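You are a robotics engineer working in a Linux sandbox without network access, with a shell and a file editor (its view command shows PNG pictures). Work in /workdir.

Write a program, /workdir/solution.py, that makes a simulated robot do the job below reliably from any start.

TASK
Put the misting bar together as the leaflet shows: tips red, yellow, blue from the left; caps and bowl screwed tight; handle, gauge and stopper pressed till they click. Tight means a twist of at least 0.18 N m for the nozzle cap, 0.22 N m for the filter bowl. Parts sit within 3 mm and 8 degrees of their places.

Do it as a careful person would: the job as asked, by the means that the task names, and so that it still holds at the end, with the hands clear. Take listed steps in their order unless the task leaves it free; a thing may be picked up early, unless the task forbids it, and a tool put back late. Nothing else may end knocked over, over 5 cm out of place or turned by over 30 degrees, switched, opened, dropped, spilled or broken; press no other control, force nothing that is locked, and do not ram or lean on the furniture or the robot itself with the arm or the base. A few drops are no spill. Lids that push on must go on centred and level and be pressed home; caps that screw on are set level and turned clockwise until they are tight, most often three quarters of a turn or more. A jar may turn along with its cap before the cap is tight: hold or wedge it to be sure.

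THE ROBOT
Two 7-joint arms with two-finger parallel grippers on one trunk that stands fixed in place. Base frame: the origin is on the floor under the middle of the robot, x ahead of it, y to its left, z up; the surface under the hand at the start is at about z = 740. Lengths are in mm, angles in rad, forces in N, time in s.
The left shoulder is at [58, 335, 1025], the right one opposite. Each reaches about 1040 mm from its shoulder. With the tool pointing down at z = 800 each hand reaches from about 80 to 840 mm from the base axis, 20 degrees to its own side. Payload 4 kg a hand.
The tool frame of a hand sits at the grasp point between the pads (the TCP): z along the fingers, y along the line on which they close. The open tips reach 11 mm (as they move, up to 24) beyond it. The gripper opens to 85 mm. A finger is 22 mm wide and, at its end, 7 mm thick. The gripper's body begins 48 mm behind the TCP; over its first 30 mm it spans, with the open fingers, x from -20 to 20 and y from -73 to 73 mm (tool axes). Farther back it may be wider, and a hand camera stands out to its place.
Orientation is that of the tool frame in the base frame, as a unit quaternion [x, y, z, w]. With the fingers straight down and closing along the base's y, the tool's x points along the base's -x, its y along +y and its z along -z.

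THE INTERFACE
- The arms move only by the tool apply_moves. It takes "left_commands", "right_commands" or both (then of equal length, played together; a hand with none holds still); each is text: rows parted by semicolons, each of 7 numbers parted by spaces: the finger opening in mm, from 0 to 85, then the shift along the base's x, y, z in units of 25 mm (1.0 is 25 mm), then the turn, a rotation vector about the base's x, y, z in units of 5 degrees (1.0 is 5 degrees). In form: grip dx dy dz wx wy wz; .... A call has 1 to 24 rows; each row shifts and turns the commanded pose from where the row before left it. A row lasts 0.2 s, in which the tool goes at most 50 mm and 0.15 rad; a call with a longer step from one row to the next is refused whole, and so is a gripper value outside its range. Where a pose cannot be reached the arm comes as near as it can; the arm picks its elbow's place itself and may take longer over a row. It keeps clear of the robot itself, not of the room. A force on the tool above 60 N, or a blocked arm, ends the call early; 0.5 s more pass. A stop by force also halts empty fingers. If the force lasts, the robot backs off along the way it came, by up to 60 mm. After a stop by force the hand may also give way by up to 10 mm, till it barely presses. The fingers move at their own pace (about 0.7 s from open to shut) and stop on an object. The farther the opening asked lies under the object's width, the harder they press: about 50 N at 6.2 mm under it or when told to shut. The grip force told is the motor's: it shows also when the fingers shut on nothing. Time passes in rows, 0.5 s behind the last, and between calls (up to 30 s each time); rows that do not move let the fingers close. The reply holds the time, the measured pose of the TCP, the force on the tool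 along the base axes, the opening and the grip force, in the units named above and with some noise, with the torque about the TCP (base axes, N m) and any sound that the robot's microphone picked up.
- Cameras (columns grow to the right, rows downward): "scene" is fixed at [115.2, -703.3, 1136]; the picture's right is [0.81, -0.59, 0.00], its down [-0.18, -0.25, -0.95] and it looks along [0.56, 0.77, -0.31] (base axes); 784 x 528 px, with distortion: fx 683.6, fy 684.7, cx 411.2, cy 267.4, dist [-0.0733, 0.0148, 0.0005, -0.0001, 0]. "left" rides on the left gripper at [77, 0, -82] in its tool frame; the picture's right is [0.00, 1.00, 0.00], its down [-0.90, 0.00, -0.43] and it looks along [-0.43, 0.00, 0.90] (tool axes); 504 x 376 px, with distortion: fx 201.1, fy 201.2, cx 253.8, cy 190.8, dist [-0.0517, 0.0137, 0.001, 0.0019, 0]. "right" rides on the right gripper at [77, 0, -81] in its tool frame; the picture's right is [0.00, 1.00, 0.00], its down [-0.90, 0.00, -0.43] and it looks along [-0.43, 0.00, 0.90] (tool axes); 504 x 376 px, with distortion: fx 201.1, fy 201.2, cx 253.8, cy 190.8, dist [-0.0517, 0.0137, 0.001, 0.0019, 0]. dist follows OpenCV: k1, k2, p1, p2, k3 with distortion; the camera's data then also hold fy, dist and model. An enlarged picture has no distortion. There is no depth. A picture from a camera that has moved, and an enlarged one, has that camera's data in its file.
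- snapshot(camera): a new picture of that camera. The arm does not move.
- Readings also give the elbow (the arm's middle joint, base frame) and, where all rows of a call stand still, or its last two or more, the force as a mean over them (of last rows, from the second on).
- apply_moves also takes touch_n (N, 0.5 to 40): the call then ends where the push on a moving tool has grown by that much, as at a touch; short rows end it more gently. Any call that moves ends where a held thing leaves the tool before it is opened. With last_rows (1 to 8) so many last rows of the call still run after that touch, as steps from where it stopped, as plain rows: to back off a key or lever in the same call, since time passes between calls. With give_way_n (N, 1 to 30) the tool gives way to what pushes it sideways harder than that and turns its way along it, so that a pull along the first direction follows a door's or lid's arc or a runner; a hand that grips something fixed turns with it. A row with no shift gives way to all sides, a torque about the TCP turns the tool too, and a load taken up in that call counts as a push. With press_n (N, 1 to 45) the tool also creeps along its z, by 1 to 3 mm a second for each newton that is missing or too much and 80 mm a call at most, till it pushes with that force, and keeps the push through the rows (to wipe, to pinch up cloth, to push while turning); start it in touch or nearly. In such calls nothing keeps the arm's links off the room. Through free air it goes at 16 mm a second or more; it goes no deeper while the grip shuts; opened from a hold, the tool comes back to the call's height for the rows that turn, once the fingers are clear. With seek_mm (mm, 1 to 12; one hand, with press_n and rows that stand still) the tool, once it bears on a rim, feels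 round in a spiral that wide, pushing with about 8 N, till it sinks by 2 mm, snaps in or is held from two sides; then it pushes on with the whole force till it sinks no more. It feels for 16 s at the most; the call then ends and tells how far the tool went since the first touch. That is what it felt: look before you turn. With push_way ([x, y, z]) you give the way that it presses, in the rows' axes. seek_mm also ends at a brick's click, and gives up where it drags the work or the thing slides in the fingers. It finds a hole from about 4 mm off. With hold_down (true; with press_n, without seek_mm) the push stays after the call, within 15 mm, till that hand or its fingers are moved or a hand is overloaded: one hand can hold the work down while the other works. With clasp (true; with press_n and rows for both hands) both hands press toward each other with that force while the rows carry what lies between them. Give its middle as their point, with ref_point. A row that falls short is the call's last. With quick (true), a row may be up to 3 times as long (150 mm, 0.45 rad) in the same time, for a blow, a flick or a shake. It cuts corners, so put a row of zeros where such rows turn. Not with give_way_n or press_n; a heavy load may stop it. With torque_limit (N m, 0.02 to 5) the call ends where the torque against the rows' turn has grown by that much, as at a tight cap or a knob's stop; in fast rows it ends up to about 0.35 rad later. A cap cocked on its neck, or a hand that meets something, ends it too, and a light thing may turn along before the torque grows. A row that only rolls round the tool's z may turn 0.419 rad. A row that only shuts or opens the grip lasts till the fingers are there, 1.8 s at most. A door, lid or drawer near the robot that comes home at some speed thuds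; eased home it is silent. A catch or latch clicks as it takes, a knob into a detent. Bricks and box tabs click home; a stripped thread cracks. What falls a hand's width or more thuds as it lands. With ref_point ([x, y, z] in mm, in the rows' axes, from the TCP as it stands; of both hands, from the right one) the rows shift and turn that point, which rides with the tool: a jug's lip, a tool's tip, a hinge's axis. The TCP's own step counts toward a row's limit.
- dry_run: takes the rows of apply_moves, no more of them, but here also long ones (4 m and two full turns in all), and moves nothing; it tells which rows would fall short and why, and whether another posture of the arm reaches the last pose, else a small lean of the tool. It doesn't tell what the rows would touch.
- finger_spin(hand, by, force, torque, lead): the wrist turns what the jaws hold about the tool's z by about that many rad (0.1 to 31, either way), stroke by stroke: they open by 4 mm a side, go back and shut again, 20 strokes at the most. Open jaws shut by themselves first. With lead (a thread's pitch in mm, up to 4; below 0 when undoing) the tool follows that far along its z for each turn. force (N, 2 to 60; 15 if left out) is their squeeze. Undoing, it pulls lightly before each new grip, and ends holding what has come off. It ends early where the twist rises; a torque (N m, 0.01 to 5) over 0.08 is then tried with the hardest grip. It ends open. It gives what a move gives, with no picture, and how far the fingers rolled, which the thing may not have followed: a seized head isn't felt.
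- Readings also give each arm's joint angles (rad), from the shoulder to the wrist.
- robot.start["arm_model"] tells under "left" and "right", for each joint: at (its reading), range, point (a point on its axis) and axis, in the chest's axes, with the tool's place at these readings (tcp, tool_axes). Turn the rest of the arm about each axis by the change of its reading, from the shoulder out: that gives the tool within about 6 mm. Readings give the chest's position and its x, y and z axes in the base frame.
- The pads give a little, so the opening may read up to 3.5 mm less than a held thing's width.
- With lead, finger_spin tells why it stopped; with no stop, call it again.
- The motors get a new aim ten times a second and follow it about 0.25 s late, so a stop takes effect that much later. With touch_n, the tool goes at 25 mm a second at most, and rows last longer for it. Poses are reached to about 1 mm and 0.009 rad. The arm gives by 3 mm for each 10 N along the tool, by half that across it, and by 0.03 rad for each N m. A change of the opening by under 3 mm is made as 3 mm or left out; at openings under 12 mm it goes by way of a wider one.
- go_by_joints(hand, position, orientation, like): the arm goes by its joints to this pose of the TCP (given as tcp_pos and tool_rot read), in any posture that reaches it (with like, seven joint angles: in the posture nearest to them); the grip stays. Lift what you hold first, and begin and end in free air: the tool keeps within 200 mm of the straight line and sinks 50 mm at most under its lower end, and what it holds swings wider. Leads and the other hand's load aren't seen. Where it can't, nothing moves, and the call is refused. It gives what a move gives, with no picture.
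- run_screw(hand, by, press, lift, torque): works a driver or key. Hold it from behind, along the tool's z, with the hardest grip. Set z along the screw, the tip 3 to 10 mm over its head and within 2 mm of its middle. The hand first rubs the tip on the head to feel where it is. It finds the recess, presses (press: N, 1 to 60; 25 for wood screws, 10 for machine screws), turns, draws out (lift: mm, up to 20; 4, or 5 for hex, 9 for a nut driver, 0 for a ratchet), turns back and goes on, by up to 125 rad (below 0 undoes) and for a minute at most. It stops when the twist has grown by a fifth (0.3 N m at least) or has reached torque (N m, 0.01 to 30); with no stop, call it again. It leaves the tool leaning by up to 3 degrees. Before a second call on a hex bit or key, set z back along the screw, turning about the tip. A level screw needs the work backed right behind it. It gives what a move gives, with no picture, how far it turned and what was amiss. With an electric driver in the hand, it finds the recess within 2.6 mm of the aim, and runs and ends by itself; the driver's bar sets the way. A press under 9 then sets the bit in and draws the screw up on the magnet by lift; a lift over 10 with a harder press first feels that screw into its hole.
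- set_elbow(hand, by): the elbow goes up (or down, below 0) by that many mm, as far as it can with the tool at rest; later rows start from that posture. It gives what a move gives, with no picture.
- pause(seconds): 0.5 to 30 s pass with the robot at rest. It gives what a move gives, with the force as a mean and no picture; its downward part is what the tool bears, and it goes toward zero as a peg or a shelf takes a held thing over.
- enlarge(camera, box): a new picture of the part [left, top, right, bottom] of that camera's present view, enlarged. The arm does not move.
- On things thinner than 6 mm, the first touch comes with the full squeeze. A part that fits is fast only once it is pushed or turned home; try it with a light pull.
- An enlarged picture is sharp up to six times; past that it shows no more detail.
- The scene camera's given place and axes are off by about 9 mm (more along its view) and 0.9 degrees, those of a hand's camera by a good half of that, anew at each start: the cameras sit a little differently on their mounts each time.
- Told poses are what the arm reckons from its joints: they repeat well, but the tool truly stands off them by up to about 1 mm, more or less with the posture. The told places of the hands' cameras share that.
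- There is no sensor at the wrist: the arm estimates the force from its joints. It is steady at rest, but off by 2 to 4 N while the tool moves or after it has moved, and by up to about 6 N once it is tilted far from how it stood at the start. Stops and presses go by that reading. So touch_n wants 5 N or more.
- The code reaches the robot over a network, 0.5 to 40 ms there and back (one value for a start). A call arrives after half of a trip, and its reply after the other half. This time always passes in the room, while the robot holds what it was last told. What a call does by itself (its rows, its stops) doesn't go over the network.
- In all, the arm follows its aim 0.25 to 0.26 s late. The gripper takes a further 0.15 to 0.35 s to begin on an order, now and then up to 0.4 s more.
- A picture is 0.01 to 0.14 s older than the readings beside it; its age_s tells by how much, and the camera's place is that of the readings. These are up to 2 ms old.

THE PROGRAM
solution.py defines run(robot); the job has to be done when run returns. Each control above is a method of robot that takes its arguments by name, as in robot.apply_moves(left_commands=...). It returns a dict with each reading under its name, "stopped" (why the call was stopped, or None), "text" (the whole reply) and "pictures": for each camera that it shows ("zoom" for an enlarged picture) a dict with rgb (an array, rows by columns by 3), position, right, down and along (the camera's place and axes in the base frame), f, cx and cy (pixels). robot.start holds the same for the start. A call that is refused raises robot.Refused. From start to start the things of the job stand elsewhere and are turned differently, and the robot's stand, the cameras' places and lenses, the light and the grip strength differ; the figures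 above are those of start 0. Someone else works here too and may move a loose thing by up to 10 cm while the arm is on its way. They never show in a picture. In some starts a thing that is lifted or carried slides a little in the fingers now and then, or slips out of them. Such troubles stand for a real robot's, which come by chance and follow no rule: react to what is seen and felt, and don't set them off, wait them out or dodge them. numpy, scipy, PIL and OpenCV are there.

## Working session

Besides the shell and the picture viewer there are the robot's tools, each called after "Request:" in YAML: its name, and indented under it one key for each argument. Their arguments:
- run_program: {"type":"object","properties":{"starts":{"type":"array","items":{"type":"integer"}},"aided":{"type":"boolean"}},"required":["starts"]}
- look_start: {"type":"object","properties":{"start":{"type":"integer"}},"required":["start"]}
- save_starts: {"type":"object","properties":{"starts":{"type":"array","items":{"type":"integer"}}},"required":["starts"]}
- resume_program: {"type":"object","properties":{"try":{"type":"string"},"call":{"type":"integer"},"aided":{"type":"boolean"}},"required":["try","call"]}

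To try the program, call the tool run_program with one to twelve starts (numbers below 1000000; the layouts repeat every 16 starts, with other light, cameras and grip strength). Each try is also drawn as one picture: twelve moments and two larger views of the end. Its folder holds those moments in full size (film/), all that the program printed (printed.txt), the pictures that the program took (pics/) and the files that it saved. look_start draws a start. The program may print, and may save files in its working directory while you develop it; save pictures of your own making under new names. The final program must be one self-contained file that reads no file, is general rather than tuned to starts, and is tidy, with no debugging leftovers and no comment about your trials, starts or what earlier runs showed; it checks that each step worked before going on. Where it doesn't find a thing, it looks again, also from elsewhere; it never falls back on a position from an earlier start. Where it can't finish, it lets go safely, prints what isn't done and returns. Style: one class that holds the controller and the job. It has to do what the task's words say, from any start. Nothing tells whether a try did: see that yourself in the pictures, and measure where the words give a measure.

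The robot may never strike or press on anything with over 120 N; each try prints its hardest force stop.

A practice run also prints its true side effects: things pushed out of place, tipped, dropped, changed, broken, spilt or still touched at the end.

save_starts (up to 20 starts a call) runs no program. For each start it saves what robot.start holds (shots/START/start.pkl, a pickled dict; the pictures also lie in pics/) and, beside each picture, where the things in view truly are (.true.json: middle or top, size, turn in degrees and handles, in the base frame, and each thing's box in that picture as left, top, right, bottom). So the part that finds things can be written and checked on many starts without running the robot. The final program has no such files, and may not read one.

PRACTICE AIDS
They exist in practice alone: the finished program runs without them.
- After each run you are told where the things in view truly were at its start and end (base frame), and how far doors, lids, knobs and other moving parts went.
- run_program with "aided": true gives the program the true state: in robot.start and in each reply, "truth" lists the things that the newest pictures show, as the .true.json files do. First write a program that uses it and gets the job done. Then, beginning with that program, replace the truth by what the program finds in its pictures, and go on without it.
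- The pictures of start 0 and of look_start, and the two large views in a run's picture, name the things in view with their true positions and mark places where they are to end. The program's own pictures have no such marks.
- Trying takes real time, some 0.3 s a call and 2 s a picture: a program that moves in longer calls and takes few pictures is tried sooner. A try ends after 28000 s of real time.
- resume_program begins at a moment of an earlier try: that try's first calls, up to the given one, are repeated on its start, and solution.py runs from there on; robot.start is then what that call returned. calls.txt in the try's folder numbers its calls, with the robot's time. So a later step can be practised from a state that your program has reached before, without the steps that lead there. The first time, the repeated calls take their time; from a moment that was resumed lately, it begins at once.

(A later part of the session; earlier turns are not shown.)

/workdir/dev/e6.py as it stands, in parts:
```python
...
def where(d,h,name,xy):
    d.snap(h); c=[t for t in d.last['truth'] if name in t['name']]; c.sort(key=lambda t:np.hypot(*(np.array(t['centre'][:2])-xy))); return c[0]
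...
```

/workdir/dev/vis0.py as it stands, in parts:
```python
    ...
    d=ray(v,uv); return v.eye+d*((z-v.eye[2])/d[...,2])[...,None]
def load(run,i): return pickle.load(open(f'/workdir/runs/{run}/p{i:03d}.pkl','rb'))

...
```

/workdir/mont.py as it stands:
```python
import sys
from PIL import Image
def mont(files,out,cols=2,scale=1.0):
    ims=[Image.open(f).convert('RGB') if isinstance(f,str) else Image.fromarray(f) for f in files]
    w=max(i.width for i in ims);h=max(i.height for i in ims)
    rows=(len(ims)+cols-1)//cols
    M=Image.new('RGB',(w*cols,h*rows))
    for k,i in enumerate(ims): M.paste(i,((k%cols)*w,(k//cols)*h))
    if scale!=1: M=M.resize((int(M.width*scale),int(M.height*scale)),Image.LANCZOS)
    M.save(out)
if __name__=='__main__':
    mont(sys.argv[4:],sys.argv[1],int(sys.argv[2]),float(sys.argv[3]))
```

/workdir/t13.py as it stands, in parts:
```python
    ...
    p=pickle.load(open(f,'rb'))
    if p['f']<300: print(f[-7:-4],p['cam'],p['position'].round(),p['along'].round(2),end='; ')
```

```bash
cd /workdir; mkdir -p src; cat > src/a_geometry.py <<'EOF'
"""Puts the misting bar together: finds the parts with the hand cameras and fits them in the leaflet's order.

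Lengths are in mm, angles in degrees unless they are joint angles, and all poses are in the base frame.
"""
from types import SimpleNamespace as Record

import cv2
import numpy as np
from scipy.optimize import least_squares
from scipy.spatial.transform import Rotation

HANDS = ("left", "right")
TABLE = 740.0
UP = np.array([0.0, 0.0, 1.0])
DOWN = np.diag([-1.0, 1.0, -1.0])
MAP_ORIGIN, MAP_SIZE = np.array([100.0, -850.0]), (1200, 1750)


# ---------------------------------------------------------------- geometry

def unit(v):
    v = np.asarray(v, float)
    return v / np.maximum(np.linalg.norm(v, axis=-1, keepdims=True), 1e-12)


def turn(vector):
    return Rotation.from_rotvec(vector).as_matrix()


def yawed(degrees):
    return turn(np.multiply.outer(np.radians(degrees), UP))


def tilted(degrees):
    return turn(np.multiply.outer(np.radians(degrees), [0.0, 1.0, 0.0]))


def angle(a, b):
    return np.degrees(np.arccos(np.clip((unit(a) * unit(b)).sum(-1), -1, 1)))


def heading(v):
    return np.degrees(np.arctan2(v[..., 1], v[..., 0]))


def wrapped(degrees):
    return (degrees + 180) % 360 - 180


def steps(low, high, gap):
    """Middles of equal pieces, each at most gap long, from low to high."""
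    count = max(1, int(np.ceil(abs(high - low) / gap)))
    return low + (np.arange(count) + 0.5) * (high - low) / count


def lattice(*axes):
    return np.stack(np.meshgrid(*axes, indexing="ij"), -1).reshape(-1, len(axes))


def box_skin(box, gap):
    """Points on the faces, edges and corners of a box given as three (low, high) pairs."""
    axes = [np.linspace(low, high, int(np.ceil((high - low) / gap)) + 1) for low, high in box]
    return np.concatenate([lattice(*axes[:k], box[k], *axes[k + 1:]) for k in range(3)])


def solid(profile=(), blocks=(), gap=1.0):
    """A shape made of a turned body and of boxes.

    The profile lists (radius, height) from the foot outward, up and back in; a third entry marks a corner
    that shows no edge. A crease row holds a point, the edge's direction there and the outward direction.
    """
    corners = np.array([corner[:2] for corner in profile], float).reshape(-1, 2)
    runs = np.roll(corners, -1, 0) - corners
    normals = unit(runs[:, ::-1] * [1, -1])
    boxes = np.array(blocks, float).reshape(-1, 3, 2)
    creases, skin, section = [], [], None

    def circle(r, z, spacing):
        a = steps(0, 2 * np.pi, spacing / max(r, 1))
        return np.c_[r * np.cos(a), r * np.sin(a), z + 0 * a], np.c_[np.cos(a), np.sin(a), 0 * a]

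    for k, corner in enumerate(corners):
        if corner[0] > 0 and len(profile[k]) == 2:
            points, out = circle(*corner, gap)
            lean = unit(normals[k] + normals[k - 1])
            creases.append(np.c_[points, np.cross(UP, out), lean[0] * out + lean[1] * UP])
        for s in np.r_[0, steps(0, 1, 0.7 / np.linalg.norm(runs[k]))]:
            skin.append(circle(*(corner + s * runs[k]), 0.7)[0])
    if len(corners):
        pixels = np.round((corners - [0, corners[:, 1].min() - 1]) * 10).astype(np.int32)
        section = cv2.fillPoly(np.zeros(pixels.max(0)[::-1] + 3, np.uint8), [pixels], 1) > 0
    for box in boxes:
        skin.append(box_skin(box, 0.7))
        for k in range(3):
            points = lattice(*box[:k], steps(box[k, 0] + 0.5, box[k, 1] - 0.5, gap), *box[k + 1:])
            out = unit(np.sign(points - box.mean(1)) * (np.arange(3) != k))
            creases.append(np.c_[points, 0 * points + np.eye(3)[k], out])
    skin = np.concatenate(skin).astype(np.float32)
    bounds = np.c_[skin.min(0), skin.max(0)].astype(float)
    return Record(corners=corners, runs=runs, normals=normals, section=section, boxes=boxes, gap=gap, skin=skin,
                  creases=np.concatenate(creases), bounds=bounds, middle=bounds.mean(1),
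                  few=skin[np.random.default_rng(0).choice(len(skin), 600)].astype(float),
                  span=np.linalg.norm(np.ptp(bounds, axis=1)))


def inside(shape, points):
    hit = np.zeros(points.shape[:-1], bool)
    for box in shape.boxes:
        hit |= ((points > box[:, 0]) & (points < box[:, 1])).all(-1)
    if shape.section is not None:
        row = ((points[..., 2] - shape.corners[:, 1].min() + 1) * 10 + 0.5).astype(int)
        column = (np.hypot(points[..., 0], points[..., 1]) * 10 + 0.5).astype(int)
        hit |= shape.section[row.clip(0, len(shape.section) - 1), column.clip(0, shape.section.shape[1] - 1)]
    return hit


def outline(shape, eye):
    """The rows of the shape's creases and rims that show from the eye, in the shape's own frame."""
    rows = [shape.creases]
    distance, bearing = np.hypot(eye[0], eye[1]) + 1e-6, np.arctan2(eye[1], eye[0])
    for corner, run, normal in zip(shape.corners, shape.runs, shape.normals):
        length = np.linalg.norm(run)
        if normal[0] < 0.05 or length < 1.5:
            continue
        cosine = (corner[0] - normal[1] / normal[0] * (eye[2] - corner[1])) / distance
        if abs(cosine) < 1:
            along = corner + steps(0, 1, shape.gap / length)[:, None] * run
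            for a in (bearing - np.arccos(cosine), bearing + np.arccos(cosine)):
                plane = np.array([[np.cos(a), np.sin(a), 0], UP])
                rows.append(np.c_[along @ plane, np.tile(np.r_[run @ plane / length, normal @ plane], (len(along), 1))])
    rows = np.concatenate(rows)
    start = rows[:, :3] + 0.25 * rows[:, 6:]
    march = shape.span * np.linspace(0.1, 1, 24)[:, None] ** 2
    return rows[~inside(shape, start[:, None] + unit(eye - start)[:, None] * march).any(1)]


def halo(shape, rows, eye):
    """Points just outside the shape's silhouette as seen from the eye."""
    sight = unit(eye - rows[:, :3])
    points = rows[:, :3] + 2.2 * unit(rows[:, 6:] - sight * (rows[:, 6:] * sight).sum(1)[:, None])
    march = shape.span * np.linspace(-0.8, 0.8, 33)[:, None]
    return points[~inside(shape, points[:, None] + sight[:, None] * march).any(1)]


def thinned(rows, count):
    return rows[np.linspace(0, len(rows) - 1, min(count, len(rows))).astype(int)]


def placed(thing, points):
    return points @ thing.R.T + thing.t


def middle(thing):
    return placed(thing, thing.shape.middle)


def cells(points):
    index = (points[..., :2] - MAP_ORIGIN + 0.5).astype(np.int32)
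    return index[..., 0].clip(0, MAP_SIZE[0] - 1), index[..., 1].clip(0, MAP_SIZE[1] - 1)


def stamp(heights, things):
    """Raises a height map, in place, to the tops of these things."""
    for thing in things:
        points = placed(thing, thing.shape.skin)
        np.maximum.at(heights, cells(points), points[:, 2].astype(np.float32))
    return heights


def grown(heights, radius):
    return cv2.dilate(heights, cv2.getStructuringElement(cv2.MORPH_ELLIPSE, (2 * radius + 1,) * 2))


# ---------------------------------------------------------------- the gripper

def tip_reach(opening):
    """How far the finger tips stand beyond the TCP."""
    return np.sqrt(57.5 ** 2 - (opening / 2 - 5.5) ** 2) - 33


def finger_boxes(opening):
    """Pad, finger back and knuckle of both fingers, in the tool frame."""
    y, z = opening / 2, tip_reach(opening)
    one = np.array([[(-11, 11), (y, y + 7), (z - 38, z)], [(-7.5, 7.5), (y + 7, y + 14), (z - 38, z - 5)],
                    [(-19, 19), (max(y - 6, 0), y + 30), (-48, z - 37)]])
    other = one.copy()
    other[:, 1] = -one[:, 1, ::-1]
    return np.concatenate([one, other])


BODY_BOXES = np.array([[(-20, 20), (-73, 73), (-100, -48)], [(-62, 40), (-42, 42), (-150, -76)],
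                       [(40, 106), (-25, 25), (-125, -70)], [(-47, 82), (-47, 47), (-190, -146)],
                       [(-50, 50), (-50, 50), (-355, -190)]], float)
BODY_POINTS = np.concatenate([box_skin(box, 14) for box in BODY_BOXES])


def finger_points(opening):
    return np.concatenate([box_skin(box, 3.7 if k % 3 < 2 else 7) for k, box in enumerate(finger_boxes(opening))])


def blocked(eye, points, boxes):
    """Whether the line from the eye to each point passes through one of the boxes."""
    way = points[:, None, :, None] - eye[:, None]
    reach = (boxes - eye[:, None]) / np.where(np.abs(way) < 1e-9, 1e-9, way)
    enter, leave = reach.min(-1).max(-1), reach.max(-1).min(-1)
    return ((enter < leave) & (enter < 1) & (leave > 0)).any(1)


EOF
cat > src/b_models.py <<'EOF'
# ---------------------------------------------------------------- the things of the job

def kind(shape, colour, tinted, grips=(), rests=(0, 180, 90), count=1, seat=0.0, mouth=0.0):
    """A kind of part.

    tinted is the range of heights that shows its colour; a grip is (width, from height, to height) and, on a
    part that isn't round, the bearing of the hand; rests are the tilts it can lie at; seat is the height of its
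    foot over the table when it is set in, and mouth that at which the foot meets its place.
    """
    few = shape.few
    tint = few[(few[:, 2] > tinted[0]) & (few[:, 2] < tinted[1])][:50]
    return Record(shape=shape, colour=colour, tint=tint * [0.85, 0.85, 1] if shape.span < 60 else tint, grips=grips,
                  rests=rests, count=count, seat=seat, mouth=mouth, round=shape.section is not None)


def spray_tip(colour):
    shape = solid([(0, 0), (2, 0), (2.9, 3.4), (2.9, 6.3, 0), (8.9, 6.3), (8.9, 9.2), (6.6, 9.2, 0), (6.6, 21.5),
                   (4, 24), (0, 24)])
    return kind(shape, colour, (6, 23), [(13.1, 9.2, 21.5)], (0, 180, 102), seat=70, mouth=76)


KINDS = {
    "strainer": kind(solid([(0, 0), (3.4, 0), (4.9, 2.2), (4.9, 18.6, 0), (8.55, 18.6), (8.55, 27.1), (7.75, 27.9),
                            (4.7, 27.9), (3.9, 27.1), (3.9, 18.6, 0), (0, 18.6)]),
                     "brass", (19, 28), [(17.0, 18.6, 27.6)], (0, 180, 78), count=3, seat=48, mouth=66),
    "red tip": spray_tip("red"),
    "yellow tip": spray_tip("yellow"),
    "blue tip": spray_tip("blue"),
    "green tip": spray_tip("green"),
    "cap": kind(solid([(11.5, 0), (16.15, 0), (16.15, 24), (15.2, 24.8), (7.7, 24.8), (6.9, 24), (6.9, 20, 0),
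                       (11.5, 20, 0)], gap=1.5),
                "dark", (1, 24), [(32.5, 1, 24)], count=3, seat=64, mouth=94),
    "ring": kind(solid([(19.35, 1), (20.35, 0), (23.3, 0), (24.3, 1), (24.3, 3), (23.3, 4), (20.35, 4), (19.35, 3)],
                       gap=3), "red", (0, 4), rests=(0,), seat=56),
    "cartridge": kind(solid([(6.4, 0), (13.7, 0), (13.7, 2.4), (13.4, 2.5, 0), (13.4, 55.5, 0), (13.7, 55.6),
                             (13.7, 57.4), (13.1, 58), (6.8, 58), (6.4, 57.6)], gap=1.8),
                      "dark", (1, 57), [(26.7, 20, 57.5)], (0, 90), seat=68, mouth=85.5),
    "bowl": kind(solid([(21.3, 0), (24, 0), (25, 1), (25, 15.9), (23.1, 15.9, 0), (23.1, 75.5), (0, 75.5),
                        (0, 73, 0), (21.3, 73, 0)], gap=2.5),
                 "blue", (0.5, 15.5), [(46.2, 28, 74)], (91, 0, 180), seat=66, mouth=126),
    "handle": kind(solid(blocks=[[(-7.8, 7.8), (-9.8, 9.8), (0, 15.3)], [(-3.7, 3.7), (9.8, 25.6), (3.5, 19)],
                                 [(-3.7, 3.7), (-25.6, -9.8), (3.5, 19)]], gap=1.3),
                   "red", (2, 17), [(15.7, 0, 15.3, 90), (51.2, 3.5, 19, 0)], seat=55, mouth=63.5),
    "gauge": kind(solid([(0, 0), (3.2, 0), (4.65, 2.8), (4.65, 24.8, 0), (21, 24.8), (21, 42), (18.9, 42), (0, 42)],
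                        gap=1.8), "pale", (25, 43), [(41.2, 25, 42)], seat=49, mouth=64.3),
    "stopper": kind(solid([(0, 0), (2.3, 0), (3.9, 2.7), (3.9, 16, 0), (7.35, 16), (7.35, 30.4), (5.8, 32), (0, 32)]),
                    "orange", (2, 31), [(14.8, 16, 30.5)], (90, 180, 0), seat=49, mouth=64.3),
}

# Hue and half width of each colour, in degrees.
HUES = {"red": (2, 16), "orange": (23, 12), "brass": (41, 15), "yellow": (50, 14), "green": (125, 45),
        "blue": (218, 28)}


def port(radius, flat, bore, top, wall):
    """The top of a tube that stands on the bar."""
    return solid([(bore, top - wall, 0), (radius, top - wall, 0), (radius, top - 1), (radius - 1, top), (flat, top),
                  (bore, top - 1)])


# The bar's frame: the origin on the table under the drain, y along the bar toward the filter.
NOZZLE = port(11, 7, 6, 66, 9)
STATIONS = {
    "drain": (0.0, port(8.45, 5.1, 4.1, 64.3, 2.5)),
    "nozzle 3": (60.0, NOZZLE),
    "nozzle 2": (135.5, NOZZLE),
    "nozzle 1": (211.0, NOZZLE),
    "gauge": (284.0, port(8.45, 6.15, 5.1, 64.3, 2.5)),
    "valve": (351.0, solid(blocks=[[(-4.45, 4.45), (-2.74, 2.74), (53.5, 60.2)],
                                   [(-2.84, 2.84), (-1.21, 1.21), (60.2, 63.5)]], gap=0.6)),
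    "filter": (426.0, solid([(0, 20), (24.9, 20, 0), (24.9, 55.7), (19.2, 55.7, 0), (19.2, 66.5), (17.7, 68),
                             (5.8, 68, 0), (5.8, 82), (3.7, 85.5), (0, 85.5)], gap=1.5)),
}
BOARD = solid(blocks=[[(-40, 40), (-23, 487), (0, 12)]], gap=6)
WHITE_TRAY = solid(blocks=[[(-51, 51), (-110, 110), (0, 18)]], gap=4)
BLUE_TRAY = solid([(0, 23), (20.5, 23, 0), (20.5, 34), (17.3, 34, 0), (17.3, 36), (0, 36)],
                  [[(-38, 38), (-178, 42), (0, 23)]], gap=4)
LEAFLET = solid(blocks=[[(0, 2), (-215, 215), (0, 290)]], gap=8)
LEAFLET_LEAN = 22


EOF
cat > src/c_vision.py <<'EOF'
# ---------------------------------------------------------------- pictures

def project(view, points):
    local = (points - view.eye) @ view.axes
    return view.centre + view.f * local[..., :2] / np.maximum(local[..., 2:], 1.0)


def sight(view, pixels):
    flat = (np.asarray(pixels, float) - view.centre) / view.f
    return unit(np.concatenate([flat, np.ones_like(flat[..., :1])], -1) @ view.axes.T)


def at_height(view, pixels, z):
    way = sight(view, pixels)
    return view.eye + way * ((z - view.eye[2]) / np.minimum(way[..., 2], -0.05))[..., None]


def pixels_per_mm(view, point):
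    return view.f / max((point - view.eye) @ view.axes[:, 2], 1.0)


def in_frame(view, pixels):
    return ((pixels > 3) & (pixels < np.array(view.soft.shape[1::-1]) - 4)).all(-1)


def lookup(image, pixels):
    index = (pixels + 0.5).astype(np.int32)
    return image[index[..., 1].clip(0, image.shape[0] - 1), index[..., 0].clip(0, image.shape[1] - 1)]


def visible(view, points, heights=None):
    """Whether the points are in the picture, clear of the gripper and of what the height map holds."""
    to_tool = view.tool.R
    shown = in_frame(view, project(view, points))
    shown &= ~blocked((view.eye - view.tool.t) @ to_tool, (points - view.tool.t) @ to_tool, view.blockers)
    if heights is not None:
        path = points[:, None] + unit(view.eye - points)[:, None] * np.geomspace(4, 90, 16)[:, None]
        shown &= (path[..., 2] > heights[cells(path)] - 1).all(1)
    return shown


def edge_normals(view, points, directions):
    return unit((project(view, points + 0.1 * directions) - project(view, points))[..., ::-1] * [1, -1])


def edge_maps(view):
    """For eight directions, how clearly an edge runs across that direction at each pixel (0 to 255)."""
    if view.edges is None:
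        gx, gy = (cv2.Sobel(view.soft, cv2.CV_32F, *order, scale=1 / 1600) for order in ((1, 0), (0, 1)))
        xx, xy, yy = (gx * gx).sum(2), (gx * gy).sum(2), (gy * gy).sum(2)
        power = [np.sqrt(np.abs(np.cos(a) ** 2 * xx + np.sin(2 * a) * xy + np.sin(a) ** 2 * yy))
                 for a in np.arange(8) * np.pi / 8]
        clear = [cv2.GaussianBlur(np.clip(power[k] - power[k - 4], 0, 6), (0, 0), 0.8) for k in range(8)]
        view.edges = (np.stack(clear, -1) * 42).astype(np.uint8)
    return view.edges


def nearest_edges(view, pixels, normals, reach):
    """Offset along each normal to the most likely edge within reach, and that edge's strength."""
    offsets = np.arange(-round(reach) - 2, round(reach) + 3.0)
    profile = 0
    for side in (-1.5, 0, 1.5):
        grid = (pixels + side * normals[:, ::-1] * [1, -1])[:, None] + normals[:, None] * offsets[:, None]
        profile = profile + cv2.remap(view.soft, grid.astype(np.float32), None, cv2.INTER_LINEAR,
                                      borderMode=cv2.BORDER_REPLICATE) / 600
    slope = np.linalg.norm(profile[:, 2:] - profile[:, :-2], axis=2) / 2
    before, here, after = slope[:, :-2], slope[:, 1:-1], slope[:, 2:]
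    merit = ((here >= before) & (here > after) & (here > 1.5)) * np.sqrt(np.minimum(here, 40))
    merit = merit * np.exp(-(offsets[2:-2] / (0.8 * reach)) ** 2)
    best = np.arange(len(pixels)), merit.argmax(1)
    a, b, c = before[best], here[best], after[best]
    found = merit[best] > 0
    return found * (offsets[2:-2][best[1]] + 0.5 * (a - c) / np.minimum(a - 2 * b + c, -1e-6)), found * b


def colour_match(tones, colour):
    """How well pixels (hue, saturation, value, value against the surroundings) show a colour, from 0 to 1."""
    hue, saturation, value, shade = np.moveaxis(tones.astype(np.float32), -1, 0)
    vivid = np.clip((saturation - 45) / 45, 0, 1) * np.clip((saturation * value / 255 - 8) / 12, 0, 1)
    if colour == "vivid":
        return vivid
    if colour == "dark":
        return np.clip((175 - shade) / 45, 0, 1) * (1 - vivid)
    if colour == "pale":
        return np.clip((shade - 50) / 60, 0, 1) * (1 - vivid)
    centre, width = HUES[colour]
    return vivid * np.exp(-(wrapped(hue * 360 / 256 - centre) / width) ** 4)


def agreement(view, thing, shifts, heights=None, sharp=False):
    """How well the picture shows the thing at each shift of its place, and how much of it is in sight.

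    Edges count where the outline says they are; a part's colour must fill it and end at its silhouette.
    """
    eye = (view.eye - thing.t - shifts.mean(0)) @ thing.R
    rows = outline(thing.shape, eye)

    def seen(points):
        points = placed(thing, points)
        shown = visible(view, points + shifts.mean(0), heights)
        return points[shown], shown

    if not sharp:
        rows = thinned(rows, 70)
    points, shown = seen(rows[:, :3])
    if shown.sum() < 8:
        return np.zeros(len(shifts)), 0.0
    normals = edge_normals(view, points + shifts.mean(0), rows[shown, 3:6] @ thing.R.T)
    pixels = project(view, points + shifts[:, None])
    if sharp:
        slack = max(1.2, 0.5 * pixels_per_mm(view, thing.t))
        offset, strength = nearest_edges(view, pixels[0], normals, 2 * slack)
        score = np.mean(np.minimum(strength / 5, 1) * np.exp(-(offset / slack) ** 2), keepdims=True)
    else:
        direction = np.round(heading(normals) / 22.5).astype(int) % 8
        index = (pixels + 0.5).astype(np.int32).clip(0, np.array(view.soft.shape[1::-1]) - 1)
        score = (edge_maps(view)[index[..., 1], index[..., 0], direction] * in_frame(view, pixels)).mean(1) / 255
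    if thing.name in KINDS:
        model = KINDS[thing.name]
        within, around = (
            colour_match(lookup(view.tones, project(view, seen(local)[0] + shifts[:, None])), model.colour)
            for local in (model.tint, halo(thing.shape, thinned(rows, 70), eye)))
        filled = within.sum(1) / max(within.shape[1], 1)
        spilt = around.sum(1) / max(around.shape[1], 1)
        score = 0.6 * score + 0.4 * (score * filled if model.colour == "pale" else filled * (1 - spilt))
    return score, shown.mean()


def refine(thing, views, doubt, reaches, heights=None):
    """Moves a thing so that its outline falls on the edges of the views; returns it with its score.

    doubt is the covariance of its shift and turn. Each view may disagree with the others by its own slack,
    and by 2 % in apparent size.
    """
    shape, size = thing.shape, 6 + 3 * len(views)
    prior = np.zeros((size, size))
    prior[:6, :6] = np.linalg.inv(doubt)
    for k, view in enumerate(views):
        way = middle(thing) - view.eye
        ray = np.outer(unit(way), unit(way))
        prior[6 + 3 * k:9 + 3 * k, 6 + 3 * k:9 + 3 * k] = (np.eye(3) - ray) / view.slack ** 2 + ray / (way @ way * 4e-4)
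    state = np.zeros(size)

    def moved():
        R = turn(state[3:6]) @ thing.R
        return Record(**{**vars(thing), "R": R, "t": middle(thing) + state[:3] - R @ shape.middle})

    for reach in reaches:
        now, matches = moved(), []
        for k, view in enumerate(views):
            own = slice(6 + 3 * k, 9 + 3 * k)
            rows = outline(shape, (view.eye - now.t - state[own]) @ now.R)
            rows = rows[visible(view, placed(now, rows[:, :3]) + state[own], heights)]
            if len(rows) >= 8:
                points = placed(now, rows[:, :3]) + state[own]
                pixels, normals = project(view, points), edge_normals(view, points, rows[:, 3:6] @ now.R.T)
                span = max(2.0, reach * pixels_per_mm(view, now.t))
                offset, strength = nearest_edges(view, pixels, normals, span)
                slopes = np.stack([((project(view, points + e) - pixels) * normals).sum(1) * 100
                                   for e in np.eye(3) / 100], 1)
                jacobian = np.zeros((len(rows), size))
                jacobian[:, :3] = jacobian[:, own] = slopes
                jacobian[:, 3:6] = np.cross(points - middle(now), slopes)
                matches.append((jacobian, offset, np.minimum(strength / 12, 1) / 3, 0 * offset + 0.35 * span))
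        if not matches:
            break
        jacobian, offset, trust, scale = (np.concatenate(column) for column in zip(*matches))
        step = np.zeros(size)
        for _ in range(4):
            weighted = jacobian.T * (trust / (1 + ((offset - jacobian @ step) / scale) ** 2))
            step = np.linalg.solve(weighted @ jacobian + prior, weighted @ offset - prior @ state)
        state += step
    result = moved()
    result.offsets = state[6:].reshape(-1, 3)
    marks = [agreement(view, result, offset[None], heights, sharp=True) for view, offset in zip(views, result.offsets)]
    weights = np.array([shown ** 2 for _, shown in marks])
    result.score = weights @ [score[0] for score, _ in marks] / max(weights.sum(), 0.1)
    return result


def spread(shift, swing, frame=np.eye(3)):
    """Covariance of a pose from its standard deviations (mm, degrees) along the axes of a frame."""
    axes = np.kron(np.eye(2), frame)
    return axes @ np.diag(np.r_[np.ones(3) * shift, np.radians(np.ones(3) * swing)] ** 2) @ axes.T


def make(name, shape, R, t):
    return Record(name=name, shape=shape, R=R, t=np.array(t, float), score=0.0)


def read_picture(picture, gains):
    """A view without lens distortion, with the images that the searches work on."""
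    rgb, f, centre = picture["rgb"], picture["f"], np.array([picture["cx"], picture["cy"]])
    if "dist" in picture:
        lens = np.array([[f, 0, centre[0]], [0, picture.get("fy", f), centre[1]], [0, 0, 1]])
        rgb = cv2.undistort(rgb, lens, np.array(picture["dist"], float), None,
                            np.array([[f, 0, centre[0]], [0, f, centre[1]], [0, 0, 1]]))
    u, _, vt = np.linalg.svd(np.stack([picture["right"], picture["down"], picture["along"]], 1))
    eye = np.array(picture["position"], float)
    soft = cv2.GaussianBlur(4000 * np.sqrt(rgb.astype(np.float32) + 10), (0, 0), 0.9).astype(np.uint16)
    hsv = cv2.cvtColor((cv2.GaussianBlur(rgb, (0, 0), 0.8) * gains).astype(np.uint8), cv2.COLOR_RGB2HSV_FULL)
    width = int(np.clip(70 * f / max(eye[2] - TABLE, 100), 15, 250)) | 1
    ground = cv2.morphologyEx(hsv[..., 2], cv2.MORPH_CLOSE, np.ones((width, width), np.uint8))
    shade = (255.0 * hsv[..., 2] / np.maximum(ground, 1)).astype(np.uint8)
    return Record(f=f, centre=centre, told_eye=eye, told_axes=u @ vt, eye=eye, axes=u @ vt, soft=soft,
                  tones=np.dstack([hsv, shade]), edges=None, slack=1.0)


def remount(view, mount):
    """Corrects a view's place and axes by the camera's true seat on its mount."""
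    view.eye, view.axes = view.told_eye + view.told_axes @ mount[:3], view.told_axes @ turn(mount[3:])


def white_balance(rgb):
    """Gains that turn the steel table grey."""
    pixels = rgb[:rgb.shape[0] * 3 // 5].reshape(-1, 3).astype(float)
    pixels = pixels[(pixels.max(1) < 235) & (pixels.min(1) > 50)]
    cast = np.median(pixels / pixels.sum(1)[:, None], 0)
    return (cast.min() / cast).astype(np.float32)


EOF
cat src/a_geometry.py src/b_models.py src/c_vision.py > dev/core.py
cat > dev/off.py <<'EOF'
import sys,pickle,glob,time
sys.path.insert(0,'/workdir')
from mont import mont
import numpy as np, cv2
np.set_printoptions(precision=2,suppress=True,linewidth=170)
exec(''.join(open(f).read() for f in sorted(glob.glob('/workdir/src/*.py'))))
def oldviews(run,ids=None,M=None):
    ps=[pickle.load(open(f,'rb')) for f in sorted(glob.glob(f'/workdir/runs/{run}/p*.pkl'))]
    G={h:white_balance([p for p in ps if p['cam']==h and p['f']<300][1]['rgb']) for h in HANDS}; vs=[]; T={}
    for i,p in enumerate(ps):
        for t in p.get('truth') or []: T[t['name'],tuple(t['centre'])]=t
        if p['cam']=='scene' or ids is not None and i not in ids: continue
        v=read_picture(p,G[p['cam']]); v.hand=p['cam']; v.rgb=p['rgb']; v.tool=Record(R=p['R'],t=p['tcp']); v.blockers=np.concatenate([finger_boxes(85),BODY_BOXES[:1]]); v.n=i
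        if M: remount(v,M[v.hand])
        vs.append(v)
    return vs,list(T.values())
def picture(v): 
    s=v.soft.astype(np.float32)/4000; return (s*s-10).clip(0,255).astype(np.uint8)
def draw(v,things,scale=1,heights=None,col=(0,255,0),gain=1,label=False):
    im=cv2.resize(cv2.convertScaleAbs(picture(v),alpha=gain),None,fx=scale,fy=scale,interpolation=cv2.INTER_CUBIC)
    for t in things:
        X=placed(t,outline(t.shape,(v.eye-t.t)@t.R)[:,:3]); X=X[visible(v,X,heights)]
        for u in (project(v,X)+.5)*scale-.5: cv2.circle(im,(int(u[0]*16),int(u[1]*16)),9,col,-1,cv2.LINE_AA,4)
        if label and len(X): u=project(v,X).max(0)*scale; cv2.putText(im,'%s %.2f'%(t.name[:6],t.score),(int(u[0])-20,int(u[1])+10),0,.4,(255,0,255))
    return im
def crop(v,things,c,mm=70,px=280,**kw):
    s=px/mm/pixels_per_mm(v,c); im=draw(v,things,s,**kw); u=(project(v,c)*s).astype(int); return np.pad(im,((px,px),(px,px),(0,0)))[u[1]+px//2:u[1]+px*3//2,u[0]+px//2:u[0]+px*3//2]
SURVEYS=['008_start%d'%s for s in range(113,117)]+['009_start%d'%s for s in range(117,123)]
M0={'right':np.r_[5.47,.57,-4.5,np.radians([.43,.24,-1.06])],'left':np.r_[.45,1.43,0,np.radians([.21,.46,-.5])]}
EOF
cat > t14.py <<'EOF'
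exec(open('dev/off.py').read())
vs,T=oldviews('005_start0',[67,23,63,59,20,17,39,2],M0)
O=np.array([595.2,-145.0,740]); R=yawed(heading(np.array([582.4,280.8])-O[:2])-90)
th=[make(k,s,R,O+R[:,1]*d) for k,(d,s) in STATIONS.items()]+[make('b',BOARD,R,O),make('b',BLUE_TRAY,yawed(-3),[706,384,740]),make('l',LEAFLET,yawed(3)@tilted(22),[878,123,740])]
mont([draw(v,th,1.5,gain=1.3) for v in vs if v.n in(67,23,63,59,20,17)],'v/a.png',2)
EOF
time python3 t14.py
```

```text
real	0m2.676s
user	0m1.931s
sys	0m0.243s
```

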